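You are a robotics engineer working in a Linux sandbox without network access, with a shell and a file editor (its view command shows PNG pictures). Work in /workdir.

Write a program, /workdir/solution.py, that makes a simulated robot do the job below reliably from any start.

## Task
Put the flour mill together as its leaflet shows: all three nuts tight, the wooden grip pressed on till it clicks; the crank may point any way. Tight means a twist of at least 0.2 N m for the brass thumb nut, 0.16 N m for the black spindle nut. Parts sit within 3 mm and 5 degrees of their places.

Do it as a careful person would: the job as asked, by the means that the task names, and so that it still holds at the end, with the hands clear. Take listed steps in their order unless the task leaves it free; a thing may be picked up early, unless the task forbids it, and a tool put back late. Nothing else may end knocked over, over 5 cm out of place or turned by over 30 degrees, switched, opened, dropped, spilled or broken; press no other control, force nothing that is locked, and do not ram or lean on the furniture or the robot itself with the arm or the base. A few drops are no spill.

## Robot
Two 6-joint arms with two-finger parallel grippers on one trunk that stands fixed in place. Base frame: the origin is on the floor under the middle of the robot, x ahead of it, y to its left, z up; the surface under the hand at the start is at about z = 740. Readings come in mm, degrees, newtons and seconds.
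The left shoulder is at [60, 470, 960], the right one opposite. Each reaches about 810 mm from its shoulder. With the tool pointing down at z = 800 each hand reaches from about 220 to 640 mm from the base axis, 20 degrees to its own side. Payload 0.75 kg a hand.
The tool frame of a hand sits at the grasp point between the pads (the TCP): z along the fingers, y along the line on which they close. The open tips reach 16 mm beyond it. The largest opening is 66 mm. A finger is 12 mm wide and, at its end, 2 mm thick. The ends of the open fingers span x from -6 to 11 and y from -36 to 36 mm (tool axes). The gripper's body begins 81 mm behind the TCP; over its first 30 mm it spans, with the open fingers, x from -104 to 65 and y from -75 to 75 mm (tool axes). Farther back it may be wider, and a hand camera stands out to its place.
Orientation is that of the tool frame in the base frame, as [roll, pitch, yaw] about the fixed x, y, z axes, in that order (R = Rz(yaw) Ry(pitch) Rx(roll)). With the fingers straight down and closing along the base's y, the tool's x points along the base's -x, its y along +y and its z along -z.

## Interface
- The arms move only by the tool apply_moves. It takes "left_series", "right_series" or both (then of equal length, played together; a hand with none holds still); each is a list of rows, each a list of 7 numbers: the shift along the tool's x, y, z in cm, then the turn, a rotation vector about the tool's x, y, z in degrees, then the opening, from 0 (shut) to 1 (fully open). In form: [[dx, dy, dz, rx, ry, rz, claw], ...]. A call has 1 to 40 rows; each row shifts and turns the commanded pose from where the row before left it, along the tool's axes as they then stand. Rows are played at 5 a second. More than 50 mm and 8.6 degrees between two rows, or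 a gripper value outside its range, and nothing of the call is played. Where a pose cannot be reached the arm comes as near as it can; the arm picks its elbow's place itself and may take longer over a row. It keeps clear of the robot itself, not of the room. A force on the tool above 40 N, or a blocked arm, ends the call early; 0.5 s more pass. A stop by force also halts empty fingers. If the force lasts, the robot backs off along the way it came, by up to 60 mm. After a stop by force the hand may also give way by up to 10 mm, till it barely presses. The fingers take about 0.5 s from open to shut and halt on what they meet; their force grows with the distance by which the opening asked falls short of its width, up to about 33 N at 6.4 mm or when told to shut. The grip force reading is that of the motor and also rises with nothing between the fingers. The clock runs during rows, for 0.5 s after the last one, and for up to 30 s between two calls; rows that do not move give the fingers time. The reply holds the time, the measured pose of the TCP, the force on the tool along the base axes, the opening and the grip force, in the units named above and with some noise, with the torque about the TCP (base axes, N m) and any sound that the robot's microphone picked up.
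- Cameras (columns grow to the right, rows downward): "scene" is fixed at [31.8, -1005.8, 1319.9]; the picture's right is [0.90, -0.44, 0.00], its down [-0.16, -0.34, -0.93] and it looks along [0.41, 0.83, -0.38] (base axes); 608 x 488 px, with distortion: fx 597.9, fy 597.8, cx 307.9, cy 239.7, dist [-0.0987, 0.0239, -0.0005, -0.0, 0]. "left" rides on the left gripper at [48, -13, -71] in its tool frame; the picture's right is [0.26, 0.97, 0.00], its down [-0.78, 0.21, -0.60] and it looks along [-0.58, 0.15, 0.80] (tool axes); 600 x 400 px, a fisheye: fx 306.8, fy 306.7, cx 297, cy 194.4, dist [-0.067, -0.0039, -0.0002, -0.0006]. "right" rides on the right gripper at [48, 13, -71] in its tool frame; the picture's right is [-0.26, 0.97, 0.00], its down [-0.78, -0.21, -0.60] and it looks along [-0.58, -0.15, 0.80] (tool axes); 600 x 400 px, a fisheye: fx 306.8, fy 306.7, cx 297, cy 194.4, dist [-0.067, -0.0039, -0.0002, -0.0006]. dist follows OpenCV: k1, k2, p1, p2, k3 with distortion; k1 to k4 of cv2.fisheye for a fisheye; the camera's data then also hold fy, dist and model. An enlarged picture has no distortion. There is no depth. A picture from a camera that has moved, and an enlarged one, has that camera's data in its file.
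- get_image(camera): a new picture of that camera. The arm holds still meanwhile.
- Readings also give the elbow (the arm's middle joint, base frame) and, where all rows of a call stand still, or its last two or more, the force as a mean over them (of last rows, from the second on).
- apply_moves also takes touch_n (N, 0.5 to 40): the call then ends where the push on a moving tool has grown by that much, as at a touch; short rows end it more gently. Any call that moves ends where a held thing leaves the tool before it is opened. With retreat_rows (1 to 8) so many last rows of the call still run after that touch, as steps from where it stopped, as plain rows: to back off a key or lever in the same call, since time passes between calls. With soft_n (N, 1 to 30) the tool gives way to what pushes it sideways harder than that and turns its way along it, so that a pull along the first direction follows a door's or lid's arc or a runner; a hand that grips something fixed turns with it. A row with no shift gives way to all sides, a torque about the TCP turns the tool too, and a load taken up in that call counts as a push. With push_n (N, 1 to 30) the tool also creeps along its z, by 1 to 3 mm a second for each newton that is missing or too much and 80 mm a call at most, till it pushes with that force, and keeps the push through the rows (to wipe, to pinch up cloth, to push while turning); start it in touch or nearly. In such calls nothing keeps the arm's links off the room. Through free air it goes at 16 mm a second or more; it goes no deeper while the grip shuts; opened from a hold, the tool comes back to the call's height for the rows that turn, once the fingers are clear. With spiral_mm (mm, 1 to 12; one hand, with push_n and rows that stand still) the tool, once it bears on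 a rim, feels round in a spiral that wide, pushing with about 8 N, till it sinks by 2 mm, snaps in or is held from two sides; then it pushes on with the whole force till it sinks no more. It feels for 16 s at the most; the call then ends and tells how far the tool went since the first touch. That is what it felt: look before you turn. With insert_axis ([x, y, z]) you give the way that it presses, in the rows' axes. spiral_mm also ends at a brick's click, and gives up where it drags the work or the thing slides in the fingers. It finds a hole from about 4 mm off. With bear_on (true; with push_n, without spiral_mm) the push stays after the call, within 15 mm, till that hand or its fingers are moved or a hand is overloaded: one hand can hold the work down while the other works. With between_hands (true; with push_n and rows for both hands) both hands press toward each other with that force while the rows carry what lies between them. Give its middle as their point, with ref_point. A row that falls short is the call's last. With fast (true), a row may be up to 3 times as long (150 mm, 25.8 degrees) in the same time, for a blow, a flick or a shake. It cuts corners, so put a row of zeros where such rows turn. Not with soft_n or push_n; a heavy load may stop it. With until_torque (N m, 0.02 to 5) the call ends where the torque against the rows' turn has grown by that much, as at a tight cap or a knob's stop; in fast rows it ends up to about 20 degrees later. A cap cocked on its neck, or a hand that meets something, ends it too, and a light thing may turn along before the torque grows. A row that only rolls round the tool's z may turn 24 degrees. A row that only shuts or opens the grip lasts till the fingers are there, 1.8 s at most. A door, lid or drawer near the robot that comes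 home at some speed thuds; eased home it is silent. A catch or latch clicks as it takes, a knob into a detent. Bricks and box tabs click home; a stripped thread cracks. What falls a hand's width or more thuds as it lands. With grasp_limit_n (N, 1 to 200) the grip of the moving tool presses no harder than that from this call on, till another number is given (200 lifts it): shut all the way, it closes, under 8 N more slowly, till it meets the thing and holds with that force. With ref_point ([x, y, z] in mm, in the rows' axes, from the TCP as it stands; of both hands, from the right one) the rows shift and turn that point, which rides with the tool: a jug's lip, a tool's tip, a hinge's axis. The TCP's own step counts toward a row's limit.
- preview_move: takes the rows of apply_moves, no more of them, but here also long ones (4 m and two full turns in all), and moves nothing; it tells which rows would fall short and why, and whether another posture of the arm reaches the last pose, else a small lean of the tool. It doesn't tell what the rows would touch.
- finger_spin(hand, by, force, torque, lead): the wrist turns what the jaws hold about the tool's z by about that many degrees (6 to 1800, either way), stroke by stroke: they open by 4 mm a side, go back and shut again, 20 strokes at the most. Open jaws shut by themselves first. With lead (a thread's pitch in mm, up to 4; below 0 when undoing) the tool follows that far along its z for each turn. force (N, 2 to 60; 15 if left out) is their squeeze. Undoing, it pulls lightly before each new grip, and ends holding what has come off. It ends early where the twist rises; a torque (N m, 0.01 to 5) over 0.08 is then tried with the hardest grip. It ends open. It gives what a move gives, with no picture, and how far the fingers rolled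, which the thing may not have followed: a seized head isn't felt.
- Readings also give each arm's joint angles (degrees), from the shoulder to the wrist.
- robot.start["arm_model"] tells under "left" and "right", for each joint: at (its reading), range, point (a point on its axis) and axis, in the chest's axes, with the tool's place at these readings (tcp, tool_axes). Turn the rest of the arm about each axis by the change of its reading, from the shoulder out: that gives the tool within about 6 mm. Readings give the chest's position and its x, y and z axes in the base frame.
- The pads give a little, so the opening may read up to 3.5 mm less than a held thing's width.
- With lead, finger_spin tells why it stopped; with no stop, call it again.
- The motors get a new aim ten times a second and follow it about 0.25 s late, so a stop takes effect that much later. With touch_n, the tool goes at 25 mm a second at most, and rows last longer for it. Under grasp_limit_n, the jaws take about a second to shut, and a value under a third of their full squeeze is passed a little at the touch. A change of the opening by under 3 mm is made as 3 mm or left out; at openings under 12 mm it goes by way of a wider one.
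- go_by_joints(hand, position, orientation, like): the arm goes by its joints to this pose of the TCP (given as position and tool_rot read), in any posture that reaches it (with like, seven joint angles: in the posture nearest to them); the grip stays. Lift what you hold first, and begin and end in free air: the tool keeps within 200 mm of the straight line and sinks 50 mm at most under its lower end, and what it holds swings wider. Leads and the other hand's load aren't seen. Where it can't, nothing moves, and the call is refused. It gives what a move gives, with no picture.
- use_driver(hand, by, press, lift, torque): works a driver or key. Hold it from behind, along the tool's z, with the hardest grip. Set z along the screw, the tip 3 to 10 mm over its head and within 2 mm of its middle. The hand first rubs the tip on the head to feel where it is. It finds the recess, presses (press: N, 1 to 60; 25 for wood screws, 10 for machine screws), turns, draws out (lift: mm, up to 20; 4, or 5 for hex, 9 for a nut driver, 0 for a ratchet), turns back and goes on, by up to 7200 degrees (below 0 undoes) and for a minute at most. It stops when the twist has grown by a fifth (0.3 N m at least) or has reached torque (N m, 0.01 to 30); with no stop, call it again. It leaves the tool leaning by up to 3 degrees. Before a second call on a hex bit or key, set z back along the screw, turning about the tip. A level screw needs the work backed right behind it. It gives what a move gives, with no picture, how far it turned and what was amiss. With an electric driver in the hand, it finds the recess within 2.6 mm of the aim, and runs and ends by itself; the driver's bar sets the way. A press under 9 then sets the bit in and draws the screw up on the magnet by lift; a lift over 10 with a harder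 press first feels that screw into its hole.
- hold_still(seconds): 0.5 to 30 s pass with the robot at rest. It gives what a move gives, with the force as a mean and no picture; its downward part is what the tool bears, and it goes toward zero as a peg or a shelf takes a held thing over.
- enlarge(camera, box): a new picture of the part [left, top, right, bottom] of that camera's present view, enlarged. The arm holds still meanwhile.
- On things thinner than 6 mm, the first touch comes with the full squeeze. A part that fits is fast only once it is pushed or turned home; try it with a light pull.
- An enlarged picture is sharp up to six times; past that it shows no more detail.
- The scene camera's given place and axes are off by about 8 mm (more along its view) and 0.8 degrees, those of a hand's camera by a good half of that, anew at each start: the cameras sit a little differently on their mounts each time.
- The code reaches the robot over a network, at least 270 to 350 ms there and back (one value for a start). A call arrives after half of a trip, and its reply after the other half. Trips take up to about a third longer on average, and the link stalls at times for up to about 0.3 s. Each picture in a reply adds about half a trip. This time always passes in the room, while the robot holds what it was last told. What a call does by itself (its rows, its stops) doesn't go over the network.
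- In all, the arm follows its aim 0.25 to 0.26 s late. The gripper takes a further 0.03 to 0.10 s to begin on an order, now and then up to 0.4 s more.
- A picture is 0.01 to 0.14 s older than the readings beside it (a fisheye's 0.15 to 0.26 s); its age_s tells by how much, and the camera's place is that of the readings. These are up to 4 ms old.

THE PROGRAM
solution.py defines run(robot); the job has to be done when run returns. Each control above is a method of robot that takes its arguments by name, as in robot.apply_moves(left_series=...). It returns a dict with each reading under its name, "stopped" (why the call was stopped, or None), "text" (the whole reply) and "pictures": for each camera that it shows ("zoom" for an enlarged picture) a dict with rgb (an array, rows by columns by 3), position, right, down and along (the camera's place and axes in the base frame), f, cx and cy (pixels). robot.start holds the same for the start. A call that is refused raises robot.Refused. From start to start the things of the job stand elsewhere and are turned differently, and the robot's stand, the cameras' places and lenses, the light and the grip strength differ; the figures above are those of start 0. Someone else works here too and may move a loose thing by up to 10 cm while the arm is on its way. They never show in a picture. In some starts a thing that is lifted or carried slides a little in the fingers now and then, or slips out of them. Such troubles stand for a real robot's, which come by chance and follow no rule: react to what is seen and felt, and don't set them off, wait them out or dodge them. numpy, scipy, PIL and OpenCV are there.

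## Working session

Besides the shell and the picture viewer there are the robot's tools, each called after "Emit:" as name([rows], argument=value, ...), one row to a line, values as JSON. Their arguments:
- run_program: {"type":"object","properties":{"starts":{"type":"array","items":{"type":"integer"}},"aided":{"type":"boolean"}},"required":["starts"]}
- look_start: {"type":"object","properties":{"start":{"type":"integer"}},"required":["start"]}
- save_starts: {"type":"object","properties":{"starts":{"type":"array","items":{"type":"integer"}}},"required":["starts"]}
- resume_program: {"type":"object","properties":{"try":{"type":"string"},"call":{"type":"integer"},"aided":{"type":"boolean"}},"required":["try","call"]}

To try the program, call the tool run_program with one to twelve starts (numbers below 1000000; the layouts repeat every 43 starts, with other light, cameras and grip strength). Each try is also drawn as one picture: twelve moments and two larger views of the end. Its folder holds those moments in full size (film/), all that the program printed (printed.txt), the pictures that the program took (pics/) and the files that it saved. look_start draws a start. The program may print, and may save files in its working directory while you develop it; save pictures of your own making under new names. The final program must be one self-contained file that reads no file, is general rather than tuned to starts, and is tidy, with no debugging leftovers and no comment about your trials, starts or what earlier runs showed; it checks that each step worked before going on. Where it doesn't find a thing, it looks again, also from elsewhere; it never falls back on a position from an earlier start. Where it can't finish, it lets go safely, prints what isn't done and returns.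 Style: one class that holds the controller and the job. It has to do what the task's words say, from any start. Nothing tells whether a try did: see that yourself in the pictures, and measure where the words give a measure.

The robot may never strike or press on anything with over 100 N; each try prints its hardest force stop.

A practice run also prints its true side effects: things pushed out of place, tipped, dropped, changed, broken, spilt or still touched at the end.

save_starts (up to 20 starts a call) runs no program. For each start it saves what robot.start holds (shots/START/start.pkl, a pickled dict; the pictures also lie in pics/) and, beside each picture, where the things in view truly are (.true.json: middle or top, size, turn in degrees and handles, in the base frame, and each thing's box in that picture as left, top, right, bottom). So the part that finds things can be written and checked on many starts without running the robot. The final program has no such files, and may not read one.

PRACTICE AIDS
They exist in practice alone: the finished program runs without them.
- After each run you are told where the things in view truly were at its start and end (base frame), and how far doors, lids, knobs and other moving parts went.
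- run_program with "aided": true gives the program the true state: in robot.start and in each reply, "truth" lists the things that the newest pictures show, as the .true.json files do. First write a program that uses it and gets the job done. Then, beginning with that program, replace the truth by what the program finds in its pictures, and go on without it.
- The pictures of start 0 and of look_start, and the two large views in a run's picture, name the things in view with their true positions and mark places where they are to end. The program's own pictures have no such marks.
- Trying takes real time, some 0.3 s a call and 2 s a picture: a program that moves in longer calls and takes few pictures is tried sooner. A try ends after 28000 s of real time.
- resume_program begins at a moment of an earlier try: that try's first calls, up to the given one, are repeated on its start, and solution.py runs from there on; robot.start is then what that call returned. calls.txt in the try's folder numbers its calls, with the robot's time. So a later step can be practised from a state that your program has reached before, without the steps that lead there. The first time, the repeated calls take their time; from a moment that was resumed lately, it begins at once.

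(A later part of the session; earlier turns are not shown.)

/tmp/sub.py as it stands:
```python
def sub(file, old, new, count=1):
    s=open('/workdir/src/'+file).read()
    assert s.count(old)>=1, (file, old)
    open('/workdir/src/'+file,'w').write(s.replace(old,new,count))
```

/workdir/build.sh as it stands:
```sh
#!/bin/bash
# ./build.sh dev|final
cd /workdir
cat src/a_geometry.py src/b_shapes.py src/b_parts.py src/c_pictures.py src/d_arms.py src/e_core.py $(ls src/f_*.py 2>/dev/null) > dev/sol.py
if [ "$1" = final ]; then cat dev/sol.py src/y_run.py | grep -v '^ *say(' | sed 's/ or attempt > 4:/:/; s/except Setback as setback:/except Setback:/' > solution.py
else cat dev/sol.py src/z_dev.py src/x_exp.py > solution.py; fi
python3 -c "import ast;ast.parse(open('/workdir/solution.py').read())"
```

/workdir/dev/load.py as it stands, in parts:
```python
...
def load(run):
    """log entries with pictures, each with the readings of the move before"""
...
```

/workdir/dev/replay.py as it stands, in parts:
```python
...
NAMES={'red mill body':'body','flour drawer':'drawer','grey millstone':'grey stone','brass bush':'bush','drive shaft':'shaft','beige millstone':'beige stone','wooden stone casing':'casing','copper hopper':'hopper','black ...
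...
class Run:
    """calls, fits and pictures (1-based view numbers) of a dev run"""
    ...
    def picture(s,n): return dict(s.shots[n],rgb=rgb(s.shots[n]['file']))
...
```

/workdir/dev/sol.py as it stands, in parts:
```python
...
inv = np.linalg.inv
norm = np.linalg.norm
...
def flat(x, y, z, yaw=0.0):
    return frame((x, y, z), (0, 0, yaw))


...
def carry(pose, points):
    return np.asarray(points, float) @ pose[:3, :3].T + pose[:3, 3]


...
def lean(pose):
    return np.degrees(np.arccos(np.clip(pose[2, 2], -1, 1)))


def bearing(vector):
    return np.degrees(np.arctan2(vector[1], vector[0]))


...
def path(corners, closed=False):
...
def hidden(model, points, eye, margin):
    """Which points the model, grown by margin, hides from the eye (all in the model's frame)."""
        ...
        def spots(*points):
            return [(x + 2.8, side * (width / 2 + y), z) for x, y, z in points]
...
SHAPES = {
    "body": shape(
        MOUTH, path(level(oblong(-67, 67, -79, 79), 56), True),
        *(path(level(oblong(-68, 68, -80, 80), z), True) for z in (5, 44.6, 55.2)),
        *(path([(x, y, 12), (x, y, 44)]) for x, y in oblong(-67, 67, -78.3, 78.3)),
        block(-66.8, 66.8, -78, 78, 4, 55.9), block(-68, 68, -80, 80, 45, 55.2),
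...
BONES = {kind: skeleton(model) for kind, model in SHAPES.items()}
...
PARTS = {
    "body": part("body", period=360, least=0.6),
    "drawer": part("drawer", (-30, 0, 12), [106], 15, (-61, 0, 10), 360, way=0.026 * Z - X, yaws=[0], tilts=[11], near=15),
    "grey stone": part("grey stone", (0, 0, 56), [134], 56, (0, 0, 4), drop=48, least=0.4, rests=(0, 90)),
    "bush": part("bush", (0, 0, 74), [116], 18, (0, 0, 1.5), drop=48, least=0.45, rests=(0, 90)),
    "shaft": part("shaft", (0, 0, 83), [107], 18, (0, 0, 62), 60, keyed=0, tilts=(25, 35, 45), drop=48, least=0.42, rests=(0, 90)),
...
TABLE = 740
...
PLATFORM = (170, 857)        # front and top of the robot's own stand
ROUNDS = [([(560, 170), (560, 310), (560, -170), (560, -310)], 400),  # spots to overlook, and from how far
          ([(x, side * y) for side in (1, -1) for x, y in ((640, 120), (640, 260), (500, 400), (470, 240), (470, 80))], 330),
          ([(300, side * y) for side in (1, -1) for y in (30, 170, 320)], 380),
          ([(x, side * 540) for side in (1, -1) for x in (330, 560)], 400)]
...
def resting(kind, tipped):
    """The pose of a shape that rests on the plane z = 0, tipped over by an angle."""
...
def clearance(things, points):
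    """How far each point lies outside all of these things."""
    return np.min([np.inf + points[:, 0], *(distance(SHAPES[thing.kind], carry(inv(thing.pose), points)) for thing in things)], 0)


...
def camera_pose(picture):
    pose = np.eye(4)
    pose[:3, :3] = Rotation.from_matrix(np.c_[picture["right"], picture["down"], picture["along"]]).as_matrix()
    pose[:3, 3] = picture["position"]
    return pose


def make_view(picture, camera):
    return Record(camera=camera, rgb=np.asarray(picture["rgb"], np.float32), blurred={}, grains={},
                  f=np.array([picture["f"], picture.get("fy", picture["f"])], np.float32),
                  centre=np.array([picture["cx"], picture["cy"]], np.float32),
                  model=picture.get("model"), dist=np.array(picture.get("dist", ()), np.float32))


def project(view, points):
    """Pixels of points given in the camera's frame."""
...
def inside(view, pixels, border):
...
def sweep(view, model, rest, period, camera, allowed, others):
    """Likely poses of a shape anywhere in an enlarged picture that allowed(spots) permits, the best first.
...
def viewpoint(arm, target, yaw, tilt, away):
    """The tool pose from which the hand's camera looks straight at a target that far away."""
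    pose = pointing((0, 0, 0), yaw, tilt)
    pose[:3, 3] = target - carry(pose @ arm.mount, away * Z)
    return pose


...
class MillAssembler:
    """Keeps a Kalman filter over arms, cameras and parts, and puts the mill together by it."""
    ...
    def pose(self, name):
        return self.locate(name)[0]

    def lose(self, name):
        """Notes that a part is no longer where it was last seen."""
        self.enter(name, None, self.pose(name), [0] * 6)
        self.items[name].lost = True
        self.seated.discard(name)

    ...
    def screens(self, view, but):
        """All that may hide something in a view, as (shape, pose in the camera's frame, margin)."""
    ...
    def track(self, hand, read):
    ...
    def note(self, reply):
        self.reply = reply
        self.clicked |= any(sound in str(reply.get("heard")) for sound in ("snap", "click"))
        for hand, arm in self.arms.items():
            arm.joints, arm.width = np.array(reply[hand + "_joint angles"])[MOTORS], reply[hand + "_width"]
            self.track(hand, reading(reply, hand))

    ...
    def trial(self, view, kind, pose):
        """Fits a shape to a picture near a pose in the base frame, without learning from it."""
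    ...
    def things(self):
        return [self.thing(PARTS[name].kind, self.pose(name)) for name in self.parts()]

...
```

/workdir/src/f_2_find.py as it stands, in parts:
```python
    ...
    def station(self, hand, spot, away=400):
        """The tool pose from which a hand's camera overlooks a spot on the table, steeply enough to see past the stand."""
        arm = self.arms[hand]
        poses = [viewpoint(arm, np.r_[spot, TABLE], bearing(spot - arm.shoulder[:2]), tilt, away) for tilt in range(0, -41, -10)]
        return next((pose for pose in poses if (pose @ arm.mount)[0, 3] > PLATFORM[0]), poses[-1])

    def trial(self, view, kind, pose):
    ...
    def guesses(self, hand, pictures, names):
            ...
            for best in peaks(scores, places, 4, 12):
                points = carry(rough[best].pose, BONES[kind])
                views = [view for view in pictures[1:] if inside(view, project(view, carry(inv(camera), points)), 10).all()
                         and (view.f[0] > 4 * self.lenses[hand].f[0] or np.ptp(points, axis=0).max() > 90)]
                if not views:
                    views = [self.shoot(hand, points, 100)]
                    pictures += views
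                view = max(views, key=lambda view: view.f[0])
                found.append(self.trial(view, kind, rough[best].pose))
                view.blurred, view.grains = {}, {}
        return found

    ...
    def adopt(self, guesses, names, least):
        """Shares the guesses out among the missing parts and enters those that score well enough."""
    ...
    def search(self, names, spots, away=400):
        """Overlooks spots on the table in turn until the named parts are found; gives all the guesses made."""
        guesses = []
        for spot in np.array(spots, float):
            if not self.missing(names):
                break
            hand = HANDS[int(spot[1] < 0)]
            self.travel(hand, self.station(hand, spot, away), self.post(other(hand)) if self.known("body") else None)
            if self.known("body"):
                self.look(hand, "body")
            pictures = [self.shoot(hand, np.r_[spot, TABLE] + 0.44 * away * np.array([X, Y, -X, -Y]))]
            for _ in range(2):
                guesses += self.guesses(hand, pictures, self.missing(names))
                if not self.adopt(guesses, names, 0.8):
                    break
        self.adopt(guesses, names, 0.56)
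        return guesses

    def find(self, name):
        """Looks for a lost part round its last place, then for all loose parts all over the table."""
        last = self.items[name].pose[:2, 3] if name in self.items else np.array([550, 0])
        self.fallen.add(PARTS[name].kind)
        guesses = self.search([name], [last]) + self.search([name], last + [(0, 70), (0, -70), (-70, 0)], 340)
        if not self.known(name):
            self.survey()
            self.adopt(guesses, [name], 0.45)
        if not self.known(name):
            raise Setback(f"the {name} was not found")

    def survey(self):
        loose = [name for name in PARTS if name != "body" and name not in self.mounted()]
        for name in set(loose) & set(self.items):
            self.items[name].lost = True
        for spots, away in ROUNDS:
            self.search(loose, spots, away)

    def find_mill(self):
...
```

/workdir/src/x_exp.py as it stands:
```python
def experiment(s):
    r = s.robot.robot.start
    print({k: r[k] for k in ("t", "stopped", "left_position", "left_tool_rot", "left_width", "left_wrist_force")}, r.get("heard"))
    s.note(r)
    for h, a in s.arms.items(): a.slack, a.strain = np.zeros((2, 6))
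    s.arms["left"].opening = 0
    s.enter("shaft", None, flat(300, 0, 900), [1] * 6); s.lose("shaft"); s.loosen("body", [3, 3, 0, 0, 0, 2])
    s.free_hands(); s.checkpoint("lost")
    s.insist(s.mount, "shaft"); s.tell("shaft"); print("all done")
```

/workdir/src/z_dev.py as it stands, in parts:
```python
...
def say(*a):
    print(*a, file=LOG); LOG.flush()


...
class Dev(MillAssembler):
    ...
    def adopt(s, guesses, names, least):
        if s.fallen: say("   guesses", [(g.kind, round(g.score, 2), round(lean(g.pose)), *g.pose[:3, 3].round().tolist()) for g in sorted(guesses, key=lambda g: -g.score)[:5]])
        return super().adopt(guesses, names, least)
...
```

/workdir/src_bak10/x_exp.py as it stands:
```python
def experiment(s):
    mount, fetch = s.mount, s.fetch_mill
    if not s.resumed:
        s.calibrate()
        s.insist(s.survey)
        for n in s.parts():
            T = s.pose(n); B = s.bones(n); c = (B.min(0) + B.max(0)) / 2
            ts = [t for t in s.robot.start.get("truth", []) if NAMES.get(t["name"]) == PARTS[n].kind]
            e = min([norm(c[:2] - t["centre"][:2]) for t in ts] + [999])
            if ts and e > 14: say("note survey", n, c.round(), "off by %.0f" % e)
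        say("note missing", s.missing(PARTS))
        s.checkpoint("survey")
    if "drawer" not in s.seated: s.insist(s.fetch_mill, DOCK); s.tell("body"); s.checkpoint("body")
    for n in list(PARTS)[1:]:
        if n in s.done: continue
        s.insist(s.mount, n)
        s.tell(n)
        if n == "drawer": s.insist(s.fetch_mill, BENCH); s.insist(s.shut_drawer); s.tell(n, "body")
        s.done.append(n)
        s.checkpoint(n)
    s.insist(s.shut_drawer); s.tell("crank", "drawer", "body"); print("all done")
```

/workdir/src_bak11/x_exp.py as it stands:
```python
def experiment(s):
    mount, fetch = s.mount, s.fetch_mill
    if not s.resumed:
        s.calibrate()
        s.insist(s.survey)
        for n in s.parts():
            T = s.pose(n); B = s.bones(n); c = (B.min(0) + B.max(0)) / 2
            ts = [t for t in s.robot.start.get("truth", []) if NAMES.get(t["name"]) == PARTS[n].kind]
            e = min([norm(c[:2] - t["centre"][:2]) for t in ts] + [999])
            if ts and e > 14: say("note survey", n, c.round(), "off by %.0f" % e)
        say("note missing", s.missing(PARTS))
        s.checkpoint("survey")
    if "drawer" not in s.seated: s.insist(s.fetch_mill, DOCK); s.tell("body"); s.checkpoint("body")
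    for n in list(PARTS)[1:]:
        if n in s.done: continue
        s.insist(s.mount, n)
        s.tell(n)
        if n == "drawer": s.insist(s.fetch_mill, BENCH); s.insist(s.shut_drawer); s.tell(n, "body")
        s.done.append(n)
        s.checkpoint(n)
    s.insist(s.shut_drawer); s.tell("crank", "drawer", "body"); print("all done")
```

View /tmp/m.png

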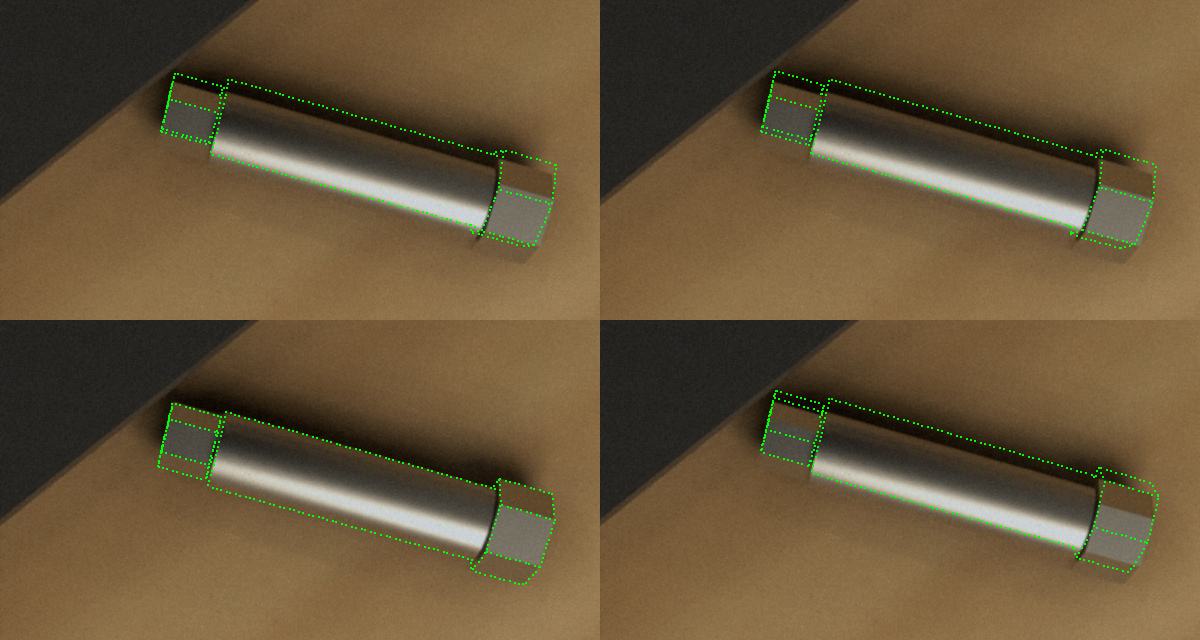

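```bash
cd /workdir; cat > /tmp/scan.py <<'EOF'
import sys,pickle,glob,os; sys.path.insert(0,'/workdir/dev')
from replay import *
for d in sorted(glob.glob('/workdir/runs/0[345]*/tap.pkl')):
    run=d.split('/')[-2]
    if run<'039': continue
    calls,_=pickle.load(open(d,'rb')); seen={}
    for k,(n,kw,r) in enumerate(calls):
        if n=='enlarge' and kw['box'][2]-kw['box'][0]>230:
            for t in r.get('truth',[]):
                if t['name'] in NAMES and (t.get('tilt') or 0)>50 and t['foot_top_z'][0]<765:
                    seen.setdefault((NAMES[t['name']],tuple(np.round(np.array(t['centre'])/5)*5),t['tilt']),[]).append(k)
    for key,ks in seen.items(): print(run,key[0],np.array(key[1]),key[2],len(ks),ks[:4])
EOF
timeout 500 python3 /tmp/scan.py; python3 - <<'EOF'
import pickle
calls,_=pickle.load(open('/workdir/runs/050_start24/tap.pkl','rb'))
print([t for t in calls[117][2]['truth'] if 'shaft' in t['name']], calls[117][1])
EOF
```

```text
039_start3 thumb nut [ 535. -255.  765.] 90 9 [805, 810, 813, 818]
040_start1 spindle nut [ 350. -250.  750.] 180 1 [118]
040_start7 shaft [510. 280. 760.] 91 9 [171, 175, 178, 181]
040_start7 shaft [305. 285. 775.] 90 1 [247]
040_start8 spindle nut [ 300. -275.  755.] 90 108 [174, 180, 183, 186]
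040_start8 grip [ 435. -500.  750.] 83 44 [571, 575, 581, 584]
040_start9 shaft [645. 235. 760.] 92 8 [143, 146, 149, 152]
040_start9 shaft [625. 220. 760.] 91 1 [226]
040_start9 shaft [620. 220. 760.] 91 2 [250, 298]
040_start9 grip [ 330. -275.  750.] 82 1 [250]
050_start24 shaft [220. 235. 750.] 91 46 [6, 7, 13, 14]
[{'name': 'drive shaft', 'centre': [222.0, 234.0, 749.0], 'size': [20.0, 23.0, 96.0], 'yaw': 129.0, 'tilt': 91, 'foot_top_z': [733.0, 765.0]}] {'camera': 'left', 'box': [190, 69, 420, 298]}
```

```bash
cd /workdir; ls runs/040_start7/*.pkl runs/040_start9/*.pkl runs/040_start8/*.pkl runs/039_start3/*.pkl | tr '\n' ' '; cat > /tmp/bench.py <<'EOF'
import sys,pickle,time; sys.path.insert(0,'/workdir/dev')
from replay import *
from sol import *
import sol
sol.say=lambda *a:None
np.set_printoptions(precision=2,suppress=True,linewidth=200)
CASES=[('050_start24','lost','shaft',(222,234,749)),('040_start7','dropshaft','shaft',(510,280,760)),('040_start9','dropshaft','shaft',(645,235,760)),
       ('040_start8','dropgrip','grip',(435,-500,750)),('040_start8','dropgrip','spindle nut',(300,-275,755)),('039_start3','thumbnut1','thumb nut',(535,-255,765))]
def cases(most=6):
    for run,state,kind,c in CASES:
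        R=Run(run); st=pickle.load(open(f'/workdir/runs/{run}/state_{state}.pkl','rb')); st.pop('start')
        j=MillAssembler.__new__(MillAssembler); j.phantoms=[]; j.clicked=False; j.__dict__.update(st); j.fallen={kind}
        for n in list(j.items):
            if n in PARTS and PARTS[n].kind==kind and (kind!='thumb nut' or n.endswith('2')): j.lose(n)
        count=0; had=[]
        for n,p in enumerate(R.shots):
            if not p or p['camera']=='scene': continue
            name,kw,r=R.calls[p['call']]
            if name!='enlarge' or kw['box'][2]-kw['box'][0]<200: continue
            ts=[t for t in r.get('truth',[]) if NAMES.get(t['name'])==kind and norm(np.array(t['centre'])-c)<8 and t['tilt']>50]
            if not ts: continue
            k=max(k for k in range(p['call']) if R.calls[k][0]=='apply_moves'); j.note(R.calls[k][2]); h=p['camera']
            j.track(h,camera_pose(p)@inv(j.arms[h].mount)); cam=j.pose(h+' camera')
            v=make_view(R.picture(n),h+' camera'); q=carry(inv(cam),np.array(c,float))
            if q[2]<0 or not inside(v,project(v,q),50) or norm(q)>480 or any(norm(cam[:3,3]-x)<15 for x in had): continue
            if any(hidden(o,carry(inv(pl),q[None]),inv(pl)[:3,3],0)[0] for o,pl,m in j.screens(v,None)): continue
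            had.append(cam[:3,3]); count+=1
            yield run,n,j,h,v,kind,np.array(ts[0]['centre'])
            if count>=most: break
if __name__=='__main__':
  for run,n,j,h,v,kind,c in cases():
    cam=j.pose(h+' camera'); known=j.things(); t=time.process_time()
    free=lambda spots:(norm(spots[:, :2] - j.arms[h].shoulder[:2], axis=1) < 730)&(clearance(known, spots * [1, 1, 0] + (TABLE + 15) * Z) > 0)
    tipped=85 if kind=='grip' else 90
    rest=flat(0,0,TABLE+10)@resting(kind,tipped)@flat(0,0,0,tipped/3)
    poses=sweep(v,SHAPES[kind],rest,360,cam,free,j.screens(v,None)); t=time.process_time()-t
    mid=BONES[kind][:,2].max()/2*Z
    good=[(i,round(bearing(p[:3,2]))) for i,p in enumerate(poses) if norm((carry(p,mid)-c)[:2])<16]
    gs=[j.trial(v,kind,p) for p in poses[:8]]
    print(run,n,kind,'cands',len(poses),'good',good[:4],'scores',' '.join('%.2f%s'%(g.score,'*'*bool(norm((carry(g.pose,mid)-c)[:2])<12)) for g in gs),'%.1fs'%t,flush=True)
EOF
timeout 550 python3 /tmp/bench.py
```

```text
runs/039_start3/state_beigestone.pkl runs/039_start3/state_body.pkl runs/039_start3/state_bridge.pkl runs/039_start3/state_bush.pkl runs/039_start3/state_casing.pkl runs/039_start3/state_drawer.pkl runs/039_start3/state_greystone.pkl runs/039_start3/state_hopper.pkl runs/039_start3/state_pillar1.pkl runs/039_start3/state_pillar2.pkl runs/039_start3/state_shaft.pkl runs/039_start3/state_survey.pkl runs/039_start3/state_thumbnut1.pkl runs/039_start3/tap.pkl runs/040_start7/state_body.pkl runs/040_start7/state_dropbush.pkl runs/040_start7/state_dropcrank.pkl runs/040_start7/state_dropshaft.pkl runs/040_start7/state_dropspindlenut.pkl runs/040_start7/tap.pkl runs/040_start8/state_body.pkl runs/040_start8/state_dropbridge.pkl runs/040_start8/state_dropcrank.pkl runs/040_start8/state_dropgrip.pkl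 runs/040_start8/state_dropshaft.pkl runs/040_start8/state_dropthumbnut1.pkl runs/040_start8/tap.pkl runs/040_start9/state_body.pkl runs/040_start9/state_dropbush.pkl runs/040_start9/state_dropgrip.pkl runs/040_start9/state_dropshaft.pkl runs/040_start9/state_dropspindlenut.pkl runs/040_start9/tap.pkl 050_start24 92 shaft cands 22 good [(1, 44), (2, 45), (13, 26), (16, 50)] scores -0.00 0.44* 0.37* 0.29 0.34 0.27 0.30 0.30 1.2s
050_start24 97 shaft cands 18 good [] scores 0.26 0.35 0.36 0.34 0.27 0.33 0.24 0.23 1.8s
050_start24 120 shaft cands 14 good [(1, -141), (2, -140), (3, 39), (4, 38)] scores 0.00 0.56* 0.56* 0.24* 0.31* 0.31* 0.34* 0.47* 1.7s
050_start24 127 shaft cands 11 good [(1, 34), (3, 43), (5, 38), (7, 40)] scores 0.00 0.29 0.28 0.34* 0.00 0.31* -0.00 0.18 1.1s
040_start7 81 shaft cands 26 good [(0, -4), (1, -4), (2, -5), (6, 175)] scores 0.61* 0.61* 0.62* 0.00 0.35 0.36 0.35* 0.33* 1.7s
040_start7 84 shaft cands 16 good [(0, -5), (3, 178), (4, -1), (5, 175)] scores 0.61* 0.49* 0.39 0.26 0.58* 0.28 0.19 0.32 1.9s
040_start7 88 shaft cands 17 good [(0, -4), (1, -4), (4, -3), (6, 171)] scores 0.65* 0.62* 0.53* 0.58* 0.60* 0.36 0.35 0.35* 0.9s
040_start7 91 shaft cands 24 good [(0, -4), (2, -6), (3, 177), (4, 179)] scores 0.53* 0.39 0.51* 0.32 0.18 0.39 0.51* 0.40 1.4s
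040_start7 108 shaft cands 14 good [(0, -4), (1, -4), (4, -6), (6, 173)] scores 0.59* 0.58* 0.44* 0.35 0.56* 0.34 0.28 0.32 1.5s
040_start7 139 shaft cands 22 good [(0, -5), (3, -8), (4, -1), (5, -1)] scores 0.70* 0.52 0.52 0.68* 0.59* 0.69* 0.51 0.68* 1.2s
040_start9 72 shaft cands 14 good [(0, -39), (2, -37), (4, 140)] scores 0.56 0.00 0.53 0.00 0.43* 0.42 0.36 0.38 1.4s
040_start9 74 shaft cands 7 good [] scores 0.50* 0.52* 0.37 0.25 0.15 0.30 0.26 1.9s
040_start9 76 shaft cands 5 good [] scores 0.30 0.30 0.29 0.29 0.29 0.9s
040_start9 78 shaft cands 14 good [(0, -37), (1, -42), (4, -37)] scores 0.54* 0.57 0.32 0.38 0.56 0.50 0.34 0.37 1.0s
040_start9 80 shaft cands 20 good [(0, -40), (1, -39), (2, 140), (3, -37)] scores 0.52 0.54 0.34 0.54 0.51 0.53 0.33 0.30 1.4s
040_start9 94 shaft cands 8 good [(0, -44), (5, 130)] scores 0.56* 0.00 0.00 0.49* 0.35 0.34* 0.30* 0.23 1.5s
040_start8 410 grip cands 27 good [(23, 137)] scores 0.57 0.54 0.39 0.50 0.46 0.31 0.42 0.53 5.0s
040_start8 512 grip cands 13 good [(0, -169), (10, -146)] scores 0.59* 0.00 0.38 0.30 0.40 0.34 0.32 0.35 5.1s
040_start8 175 spindle nut cands 10 good [(1, -52), (6, 119), (8, 99)] scores 0.77 0.74* 0.74 0.54 0.49 0.74 0.52* 0.64 1.4s
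040_start8 188 spindle nut cands 19 good [(0, -52), (1, 126), (2, 137)] scores 0.77* 0.65* 0.64* 0.41 0.37 0.40 0.46 0.44 4.2s
040_start8 191 spindle nut cands 8 good [(1, -48)] scores 0.67 0.63 0.47 0.30 0.54 0.51 0.50 0.00 11.3s
040_start8 402 spindle nut cands 13 good [(3, -52)] scores 0.70 0.63 0.70 0.76* 0.66 0.58 0.58 0.70 13.2s
040_start8 405 spindle nut cands 17 good [(0, -53), (7, 129), (16, 106)] scores 0.79* 0.68 0.00 0.80 0.68 0.60 0.60 0.55* 4.2s
040_start8 410 spindle nut cands 12 good [(0, -51), (5, -50), (11, 137)] scores 0.74* 0.62 0.58 0.64 0.60 0.68* 0.65 0.53 4.1s
039_start3 299 thumb nut cands 6 good [] scores 0.62 0.59 0.52 -0.00 0.22 0.31 9.8s
039_start3 305 thumb nut cands 2 good [(0, 45), (1, 30)] scores 0.63* 0.65* 13.1s
039_start3 309 thumb nut cands 3 good [(0, 50), (1, 39)] scores 0.59* 0.61* 0.46 13.3s
039_start3 319 thumb nut cands 11 good [] scores 0.57 0.47 0.51 0.53 0.53 0.54 0.54 0.57 9.0s
039_start3 326 thumb nut cands 6 good [(0, 41)] scores 0.59* 0.58 0.58 0.43 0.52 0.57 9.0s
039_start3 334 thumb nut cands 3 good [(0, 55), (2, 33)] scores 0.59* 0.24 0.61* 9.9s
```

```bash
cd /workdir; python3 - <<'EOF'
import sys; sys.path.insert(0,'/tmp')
from sub import sub
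f='f_2_find.py'
sub(f,'''        """The tool pose from which a hand's camera overlooks a spot on the table, steeply enough to see past the stand."""
        arm = self.arms[hand]
        poses = [viewpoint(arm, np.r_[spot, TABLE], bearing(spot - arm.shoulder[:2]), tilt, away) for tilt in range(0, -41, -10)]
        return next((pose for pose in poses if (pose @ arm.mount)[0, 3] > PLATFORM[0]), poses[-1])
''','''        """The tool pose from which a hand's camera overlooks a spot on the table; steeply where the stand would hide it."""
        arm, steep = self.arms[hand], spot[0] < 380 and abs(spot[1]) > 120
        return viewpoint(arm, np.r_[spot, TABLE], bearing(spot - arm.shoulder[:2]), -20 * steep, away)
''')
sub(f,'''                found.append(self.trial(view, kind, rough[best].pose))
''','''                end_for_end = flat(*(points.min(0) + points.max(0))[:2], 0, 180) @ rough[best].pose
                found += [self.trial(view, kind, pose) for pose in [rough[best].pose] + [end_for_end] * bool(tipped % 180)]
''')
sub(f,'''        for spot in np.array(spots, float):
''','''        for spot in np.maximum(spots, (290.0, -np.inf)):
''')
sub(f,'''            self.survey()
            self.adopt(guesses, [name], 0.45)
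''','''            self.adopt(guesses + self.survey(), [name], 0.45)
''')
sub(f,'''    def survey(self):
''','''    def survey(self):
        """Finds all loose parts anew; gives all the guesses made."""
''')
sub(f,'''        for spots, away in ROUNDS:
            self.search(loose, spots, away)
''','''        return [guess for spots, away in ROUNDS for guess in self.search(loose, spots, away)]
''')
sub('z_dev.py','''say("   guesses", [(g.kind, round(g.score, 2), round(lean(g.pose)), *g.pose[:3, 3].round().tolist()) for g in sorted(guesses, key=lambda g: -g.score)[:5]])''',
 '''say("   guesses", [(g.kind, round(float(g.score), 2), round(lean(g.pose)), *map(int, g.pose[:3, 3])) for g in sorted(guesses, key=lambda g: -g.score) if g.kind in s.fallen][:4])''')
EOF
./build.sh dev; sed -n '/def guesses/,/return found/p' src/f_2_find.py | tail -16
```

```text
            poses = sweep(wide, SHAPES[kind], rest, period, camera, perched if height > 10 else free, self.screens(wide, None))
            rough = [guess for guess in (self.trial(wide, kind, pose) for pose in poses[:8])
                     if guess.score > 0.35 and not any(overlap(guess, thing) for thing in known)]
            scores, places = np.array([guess.score for guess in rough]), np.array([guess.pose[:2, 3] for guess in rough])
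            for best in peaks(scores, places, 4, 12):
                points = carry(rough[best].pose, BONES[kind])
                views = [view for view in pictures[1:] if inside(view, project(view, carry(inv(camera), points)), 10).all()
                         and (view.f[0] > 4 * self.lenses[hand].f[0] or np.ptp(points, axis=0).max() > 90)]
                if not views:
                    views = [self.shoot(hand, points, 100)]
                    pictures += views
                view = max(views, key=lambda view: view.f[0])
                end_for_end = flat(*(points.min(0) + points.max(0))[:2], 0, 180) @ rough[best].pose
                found += [self.trial(view, kind, pose) for pose in [rough[best].pose] + [end_for_end] * bool(tipped % 180)]
                view.blurred, view.grains = {}, {}
        return found
```

Emit:
resume_program(try="048_start24", call=265, aided=true)

```text
start 24: the program ran to its end; ended at 815 s after 78 calls; force stops 0; side effects: none; picture: runs/051_start24/film.png
truly, at the start (base frame, mm): red mill body middle [538.0, 16.0, 835.0], turned -119.0 degrees; flour drawer middle [500.0, -155.0, 767.0], turned -90.0 degrees; grey millstone middle [432.0, 199.0, 759.0], turned -90.0 degrees; brass bush middle [512.0, 329.0, 754.0], turned -90.0 degrees; drive shaft middle [646.0, 183.0, 798.0], turned -90.0 degrees; beige millstone middle [432.0, 309.0, 760.0], turned -90.0 degrees; wooden stone casing middle [542.0, 197.0, 771.0], turned -90.0 degrees; copper hopper middle [619.0, 310.0, 770.0], turned -90.0 degrees; black pillar middle [677.0, -180.0, 791.0], turned -90.0 degrees; black pillar middle [677.0, -280.0, 791.0], turned -90.0 degrees; red bridge bar middle [620.0, -230.0, 762.0], turned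 -90.0 degrees; mill crank middle [558.0, -278.0, 765.0], turned -90.0 degrees; brass thumb nut middle [500.0, -235.0, 757.0], turned -90.0 degrees; brass thumb nut middle [500.0, -305.0, 757.0], turned -90.0 degrees; black spindle nut middle [440.0, -235.0, 758.0], turned -90.0 degrees; wooden crank grip middle [440.0, -305.0, 770.0], turned -90.0 degrees
truly, at the end (base frame, mm): red mill body middle [292.0, -4.0, 835.0], turned -26.0 degrees; flour drawer middle [278.0, -30.0, 768.0], turned -26.0 degrees; grey millstone middle [291.0, -4.0, 804.0], turned -118.0 degrees; brass bush middle [292.0, -4.0, 817.0], turned -141.0 degrees; drive shaft middle [291.0, -3.0, 870.0], turned -38.0 degrees; beige millstone middle [432.0, 309.0, 760.0], turned -90.0 degrees; wooden stone casing middle [542.0, 197.0, 771.0], turned -90.0 degrees; copper hopper middle [619.0, 310.0, 770.0], turned -90.0 degrees; black pillar middle [677.0, -180.0, 791.0], turned -90.0 degrees; black pillar middle [677.0, -280.0, 791.0], turned -90.0 degrees; red bridge bar middle [620.0, -230.0, 762.0], turned -90.0 degrees; mill crank middle [558.0, -278.0, 765.0], turned -90.0 degrees; brass thumb nut middle [500.0, -235.0, 757.0], turned -90.0 degrees; brass thumb nut middle [500.0, -305.0, 757.0], turned -90.0 degrees; black spindle nut middle [440.0, -235.0, 758.0], turned -90.0 degrees; wooden crank grip middle [440.0, -305.0, 770.0], turned -90.0 degrees
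{'t': 643.0, 'stopped': 'stopped in row 24 (left hand): the held thing left the tool; the commanded pose is now the measured one', 'left_position': [296.8, -0.4, 1032.0], 'left_tool_rot': [176.6, 20.0, 112.6], 'left_width': 0.0, 'left_wrist_force': [0.8, -1.0, 2.1]} thud
all done
```

```bash
cd /workdir; grep -v "^   v[0-9]* .* body" runs/051_start24/log.txt | grep -v "^   #.* right to" | cut -c1-170 | sed -n '10,75p'
```

```text
 -0.13 -0.09 -0.08 -0.1  -0.09 -0.11 -0.1  -0.08 -0.09 -0.07  0.12  0.03  0.   -0.01 -0.02 -0.   -0.04 -0.12 -0.1  -0.15 -0.16 -0.17 -0.14 -0.07 -0.1  -0.07 -0.02]
> find #7 t653 shaft
> search #7 t653
   #8 left  to [173. 162. 979.] err [ 0.1  0.7 -4.7  0.9  0.2 -0. ] F [-1.  4. -2.] w 66.1
   guesses [('shaft', 0.63, 91, 262, 263, 751), ('shaft', 0.41, 94, 189, 200, 755)]
   guesses [('shaft', 0.63, 91, 262, 263, 751), ('shaft', 0.41, 94, 189, 200, 755)]
> search #11 t671 340
   guesses []
> stand_up #11 t671 shaft
   plan_turn shaft left cost 162.4 lean 91 -> 90 tool tilt 14 -> 15 [337. 303. 752.] 0.9s
> grasp #11 t671 shaft 162.40998531483484 left
   #12 left  to [243. 248. 837.] err [ 1.8 -1.3  0.7  0.3 -0.4  0.3] F [ 0. -0.  4.] w 66.1
   v006 left  shaft         ok  0.63 n 406 u0.4 [ 0.9 -0.3 -0.3  0.1  0.5 -0.4] 0.7s
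   #14 left  to [243. 248. 787.] err [ 0.7 -0.1 -2.  -0.4 -0.1 -0.3] F [ 1. -1.  3.] w 66.1
   v007 left  shaft         ok  0.78 n 429 u0.6 [ 0.3  0.   0.1 -0.2  0.1  0. ] 0.3s
   #16 squeeze {'left': 38} [(38.1, 0.1)]
   #17 left  to [244. 248. 762.] err [-1.3 -0.   1.1  0.   0.2 -0.2] F [-2.  1.  3.] w 38.1
   #18 left  to [244. 248. 762.] err [-1.2  1.  -0.7  0.2  0.5 -0.3] F [-4.  2.  4.] w 38.1
   #19 left  to [244. 248. 762.] err [ 2.3 -1.8  0.1 -0.3 -0.6  0.5] F [ 3. -2. -4.] w 38.1
   #20 squeeze {'left': 0} [(16.0, 33.2)]
   #21 left  to [246. 246. 787.] err [ 0.4 -0.1  1.   0.1  0.2 -0.1] F [-0.  0. -6.] w 16.0
   v008 left  shaft         ok  0.80 n 328 u3.3 [-0.1  0.   0.9 -3.1 -3.7  0.4] 0.7s
> set_down #22 t702 left
   #23 left  to [323. 283. 787.] err [-0.7  1.8 -0.5  0.2 -0.2 -0.1] F [ 1. -1.  3.] w 16.0
   v009 left  shaft         ok  0.82 n 326 u0.4 [ 0.   0.  -0.  -0.1 -0.1  0. ] 0.2s
   #25 left  to [323. 283. 768.] err [-0.1  0.9 -0.6  0.1  0.1  0.1] F [-4.  2.  2.] w 16.0
   #26 left  to [323. 283. 761.] err [ 1.3  0.4  0.8  0.  -0.   0.3] F [-4.  2.  6.] w 16.0 strain [ 0.1  0.1  0.   0.1 -0.1 -0.3]
   #27 left  to [324. 283. 762.] err [ 0.2 -0.2  0.  -0.   0.  -0. ] F [-1.  2.  7.] w 16.0
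   #28 squeeze {'left': 25} [(24.9, 0.1)]
   #29 left  to [325. 282. 797.] err [ 1.5  0.2 -0.4  0.3 -0.   0.4] F [ 0.  0. -6.] w 24.9
   #30 squeeze {'left': 66} [(65.8, 0.0)]
   plan_turn shaft left cost 14.9 lean 90 -> 0 tool tilt 30 -> 60 [318. 281. 740.] 0.7s
> grasp #30 t717 shaft 14.881881853400385 left
   #31 left  to [293. 243. 836.] err [-2.1 -1.5  0.6 -0.3  0.3 -0.2] F [-0. -2.  3.] w 65.8
   v010 left  shaft         ok  0.73 n 489 u0.9 [-0.1 -1.8 -1.3 -0.2  0.1  0.2] 0.7s
   #33 left  to [293. 242. 785.] err [-1.   1.   0.4 -0.   0.2 -0.2] F [-2.  2.  3.] w 65.8
   v011 left  shaft         ok  0.77 n 590 u0.4 [0.3 0.1 0.1 0.1 0.1 0.1] 0.3s
   #35 squeeze {'left': 38} [(37.8, 0.1)]
   #36 left  to [294. 242. 761.] err [-0.8  0.8 -1.3  0.2  0.1 -0.1] F [-3.  4.  4.] w 37.8
   #37 left  to [294. 242. 761.] err [-0.5  1.1 -0.5  0.3 -0.1  0.1] F [-1.  1. -5.] w 37.8
   #38 squeeze {'left': 0} [(16.0, 33.2)]
   #39 left  to [294. 242. 786.] err [-1.2  2.6 -1.   0.5  0.1  0.2] F [ 2. -5. -6.] w 16.0
   v012 left  shaft         ok  0.79 n 510 u2.4 [-0.5 -0.7  0.3 -1.9 -3.1  0.2] 0.4s
> set_down #40 t735 left
   #41 left  to [326. 275. 839.] err [ 0.7  0.3 -0.3  0.  -0.4 -0. ] F [-7.  5.  3.] w 16.0
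   v013 left  shaft         ok  0.82 n 505 u0.6 [ 0.   0.   0.   0.  -0.   0.1] 0.2s
   #43 left  to [326. 275. 820.] err [ 0.4  1.  -0.3  0.2 -0.1 -0.2] F [-5.  5.  2.] w 16.0
   #44 left  to [326. 275. 812.] err [ 0.   0.9  1.6  0.2 -0.  -0.1] F [-6.  5.  6.] w 16.0 strain [ 0.   0.2 -0.2  0.2 -0.2  0. ]
   #45 left  to [326. 276. 814.] err [ 0.1 -0.   0.  -0.   0.   0.1] F [-1.  1.  3.] w 16.0
   #46 squeeze {'left': 25} [(24.9, 0.0)]
   #47 left  to [326. 276. 864.] err [-0.3  0.6 -0.2  0.   0.1  0.1] F [ 7. -6. -5.] w 24.9
   #48 squeeze {'left': 66} [(66.1, 0.1)]
   plan shaft left cost 14.4 tilt 25 swing 30 place 4.0 [50  0] 1.4s
> grasp #48 t755 shaft 14.390759492179708 left
   #49 left  to [316. 281. 911.] err [ 0.9  1.   5.5 -0.6 -0.2  0.3] F [ 4. -4. -1.] w 66.1
   v014 left  shaft         ok  0.86 n 456 u2.1 [ 0.5  2.3  3.   0.2 -1.5  0.6] 0.4s
   #51 left  to [314. 283. 863.] err [ 0.  -1.5 -1.7  0.1  0.4 -0.2] F [ 0. -1.  3.] w 66.1
   v015 left  shaft         ok  0.78 n 627 u2.7 [-1.7 -0.4 -0.4 -0.2  1.  -0. ] 0.8s
   #53 squeeze {'left': 38} [(38.1, 0.0)]
   #54 left  to [314. 283. 822.] err [ 0.9 -1.6  0.7  0.   0.1  0. ] F [-0. -1.  2.] w 38.1
   #55 left  to [314. 283. 822.] err [-0.4  0.3 -1.2 -0.1 -0.  -0.1] F [ 3. -4. -2.] w 38.1
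   #56 squeeze {'left': 0} [(16.0, 32.6)]
   #57 left  to [314. 283. 845.] err [-0.   1.1  1.7  0.2 -0.3 -0. ] F [ 1. -1. -5.] w 16.0
   v016 left  shaft         ok  0.76 n 430 u1.8 [ 0.5  0.2 -0.6  0.2  0.2 -3.1] 0.7s
> place #58 t775 shaft left
   #60 left  to [ 294.    0. 1025.] err [ 0.6 -0.7 -3.9  0.6  0.8  0.1] F [-5.  9. -3.] w 16.0
```

```bash
cd /workdir; cp src/x_full.txt src/x_exp.py; ./build.sh final; python3 -c "import solution"; cp solution.py dev/final_v2.py; diff dev/final_v1.py dev/final_v2.py
```

```text
1115,1117c1115,1117
<         """The tool pose from which a hand's camera overlooks a spot on the table."""
<         arm = self.arms[hand]
<         return viewpoint(arm, np.r_[spot, TABLE], bearing(spot - arm.shoulder[:2]), 0, away)
---
>         """The tool pose from which a hand's camera overlooks a spot on the table; steeply where the stand would hide it."""
>         arm, steep = self.arms[hand], spot[0] < 380 and abs(spot[1]) > 120
>         return viewpoint(arm, np.r_[spot, TABLE], bearing(spot - arm.shoulder[:2]), -20 * steep, away)
1161c1161,1162
<                 found.append(self.trial(view, kind, rough[best].pose))
---
>                 end_for_end = flat(*(points.min(0) + points.max(0))[:2], 0, 180) @ rough[best].pose
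>                 found += [self.trial(view, kind, pose) for pose in [rough[best].pose] + [end_for_end] * bool(tipped % 180)]
1189c1190
<         for spot in np.array(spots, float):
---
>         for spot in np.maximum(spots, (290.0, -np.inf)):
1210,1211c1211
<             self.survey()
<             self.adopt(guesses, [name], 0.45)
---
>             self.adopt(guesses + self.survey(), [name], 0.45)
1215a1216
>         """Finds all loose parts anew; gives all the guesses made."""
1219,1220c1220
<         for spots, away in ROUNDS:
<             self.search(loose, spots, away)
---
>         return [guess for spots, away in ROUNDS for guess in self.search(loose, spots, away)]
```

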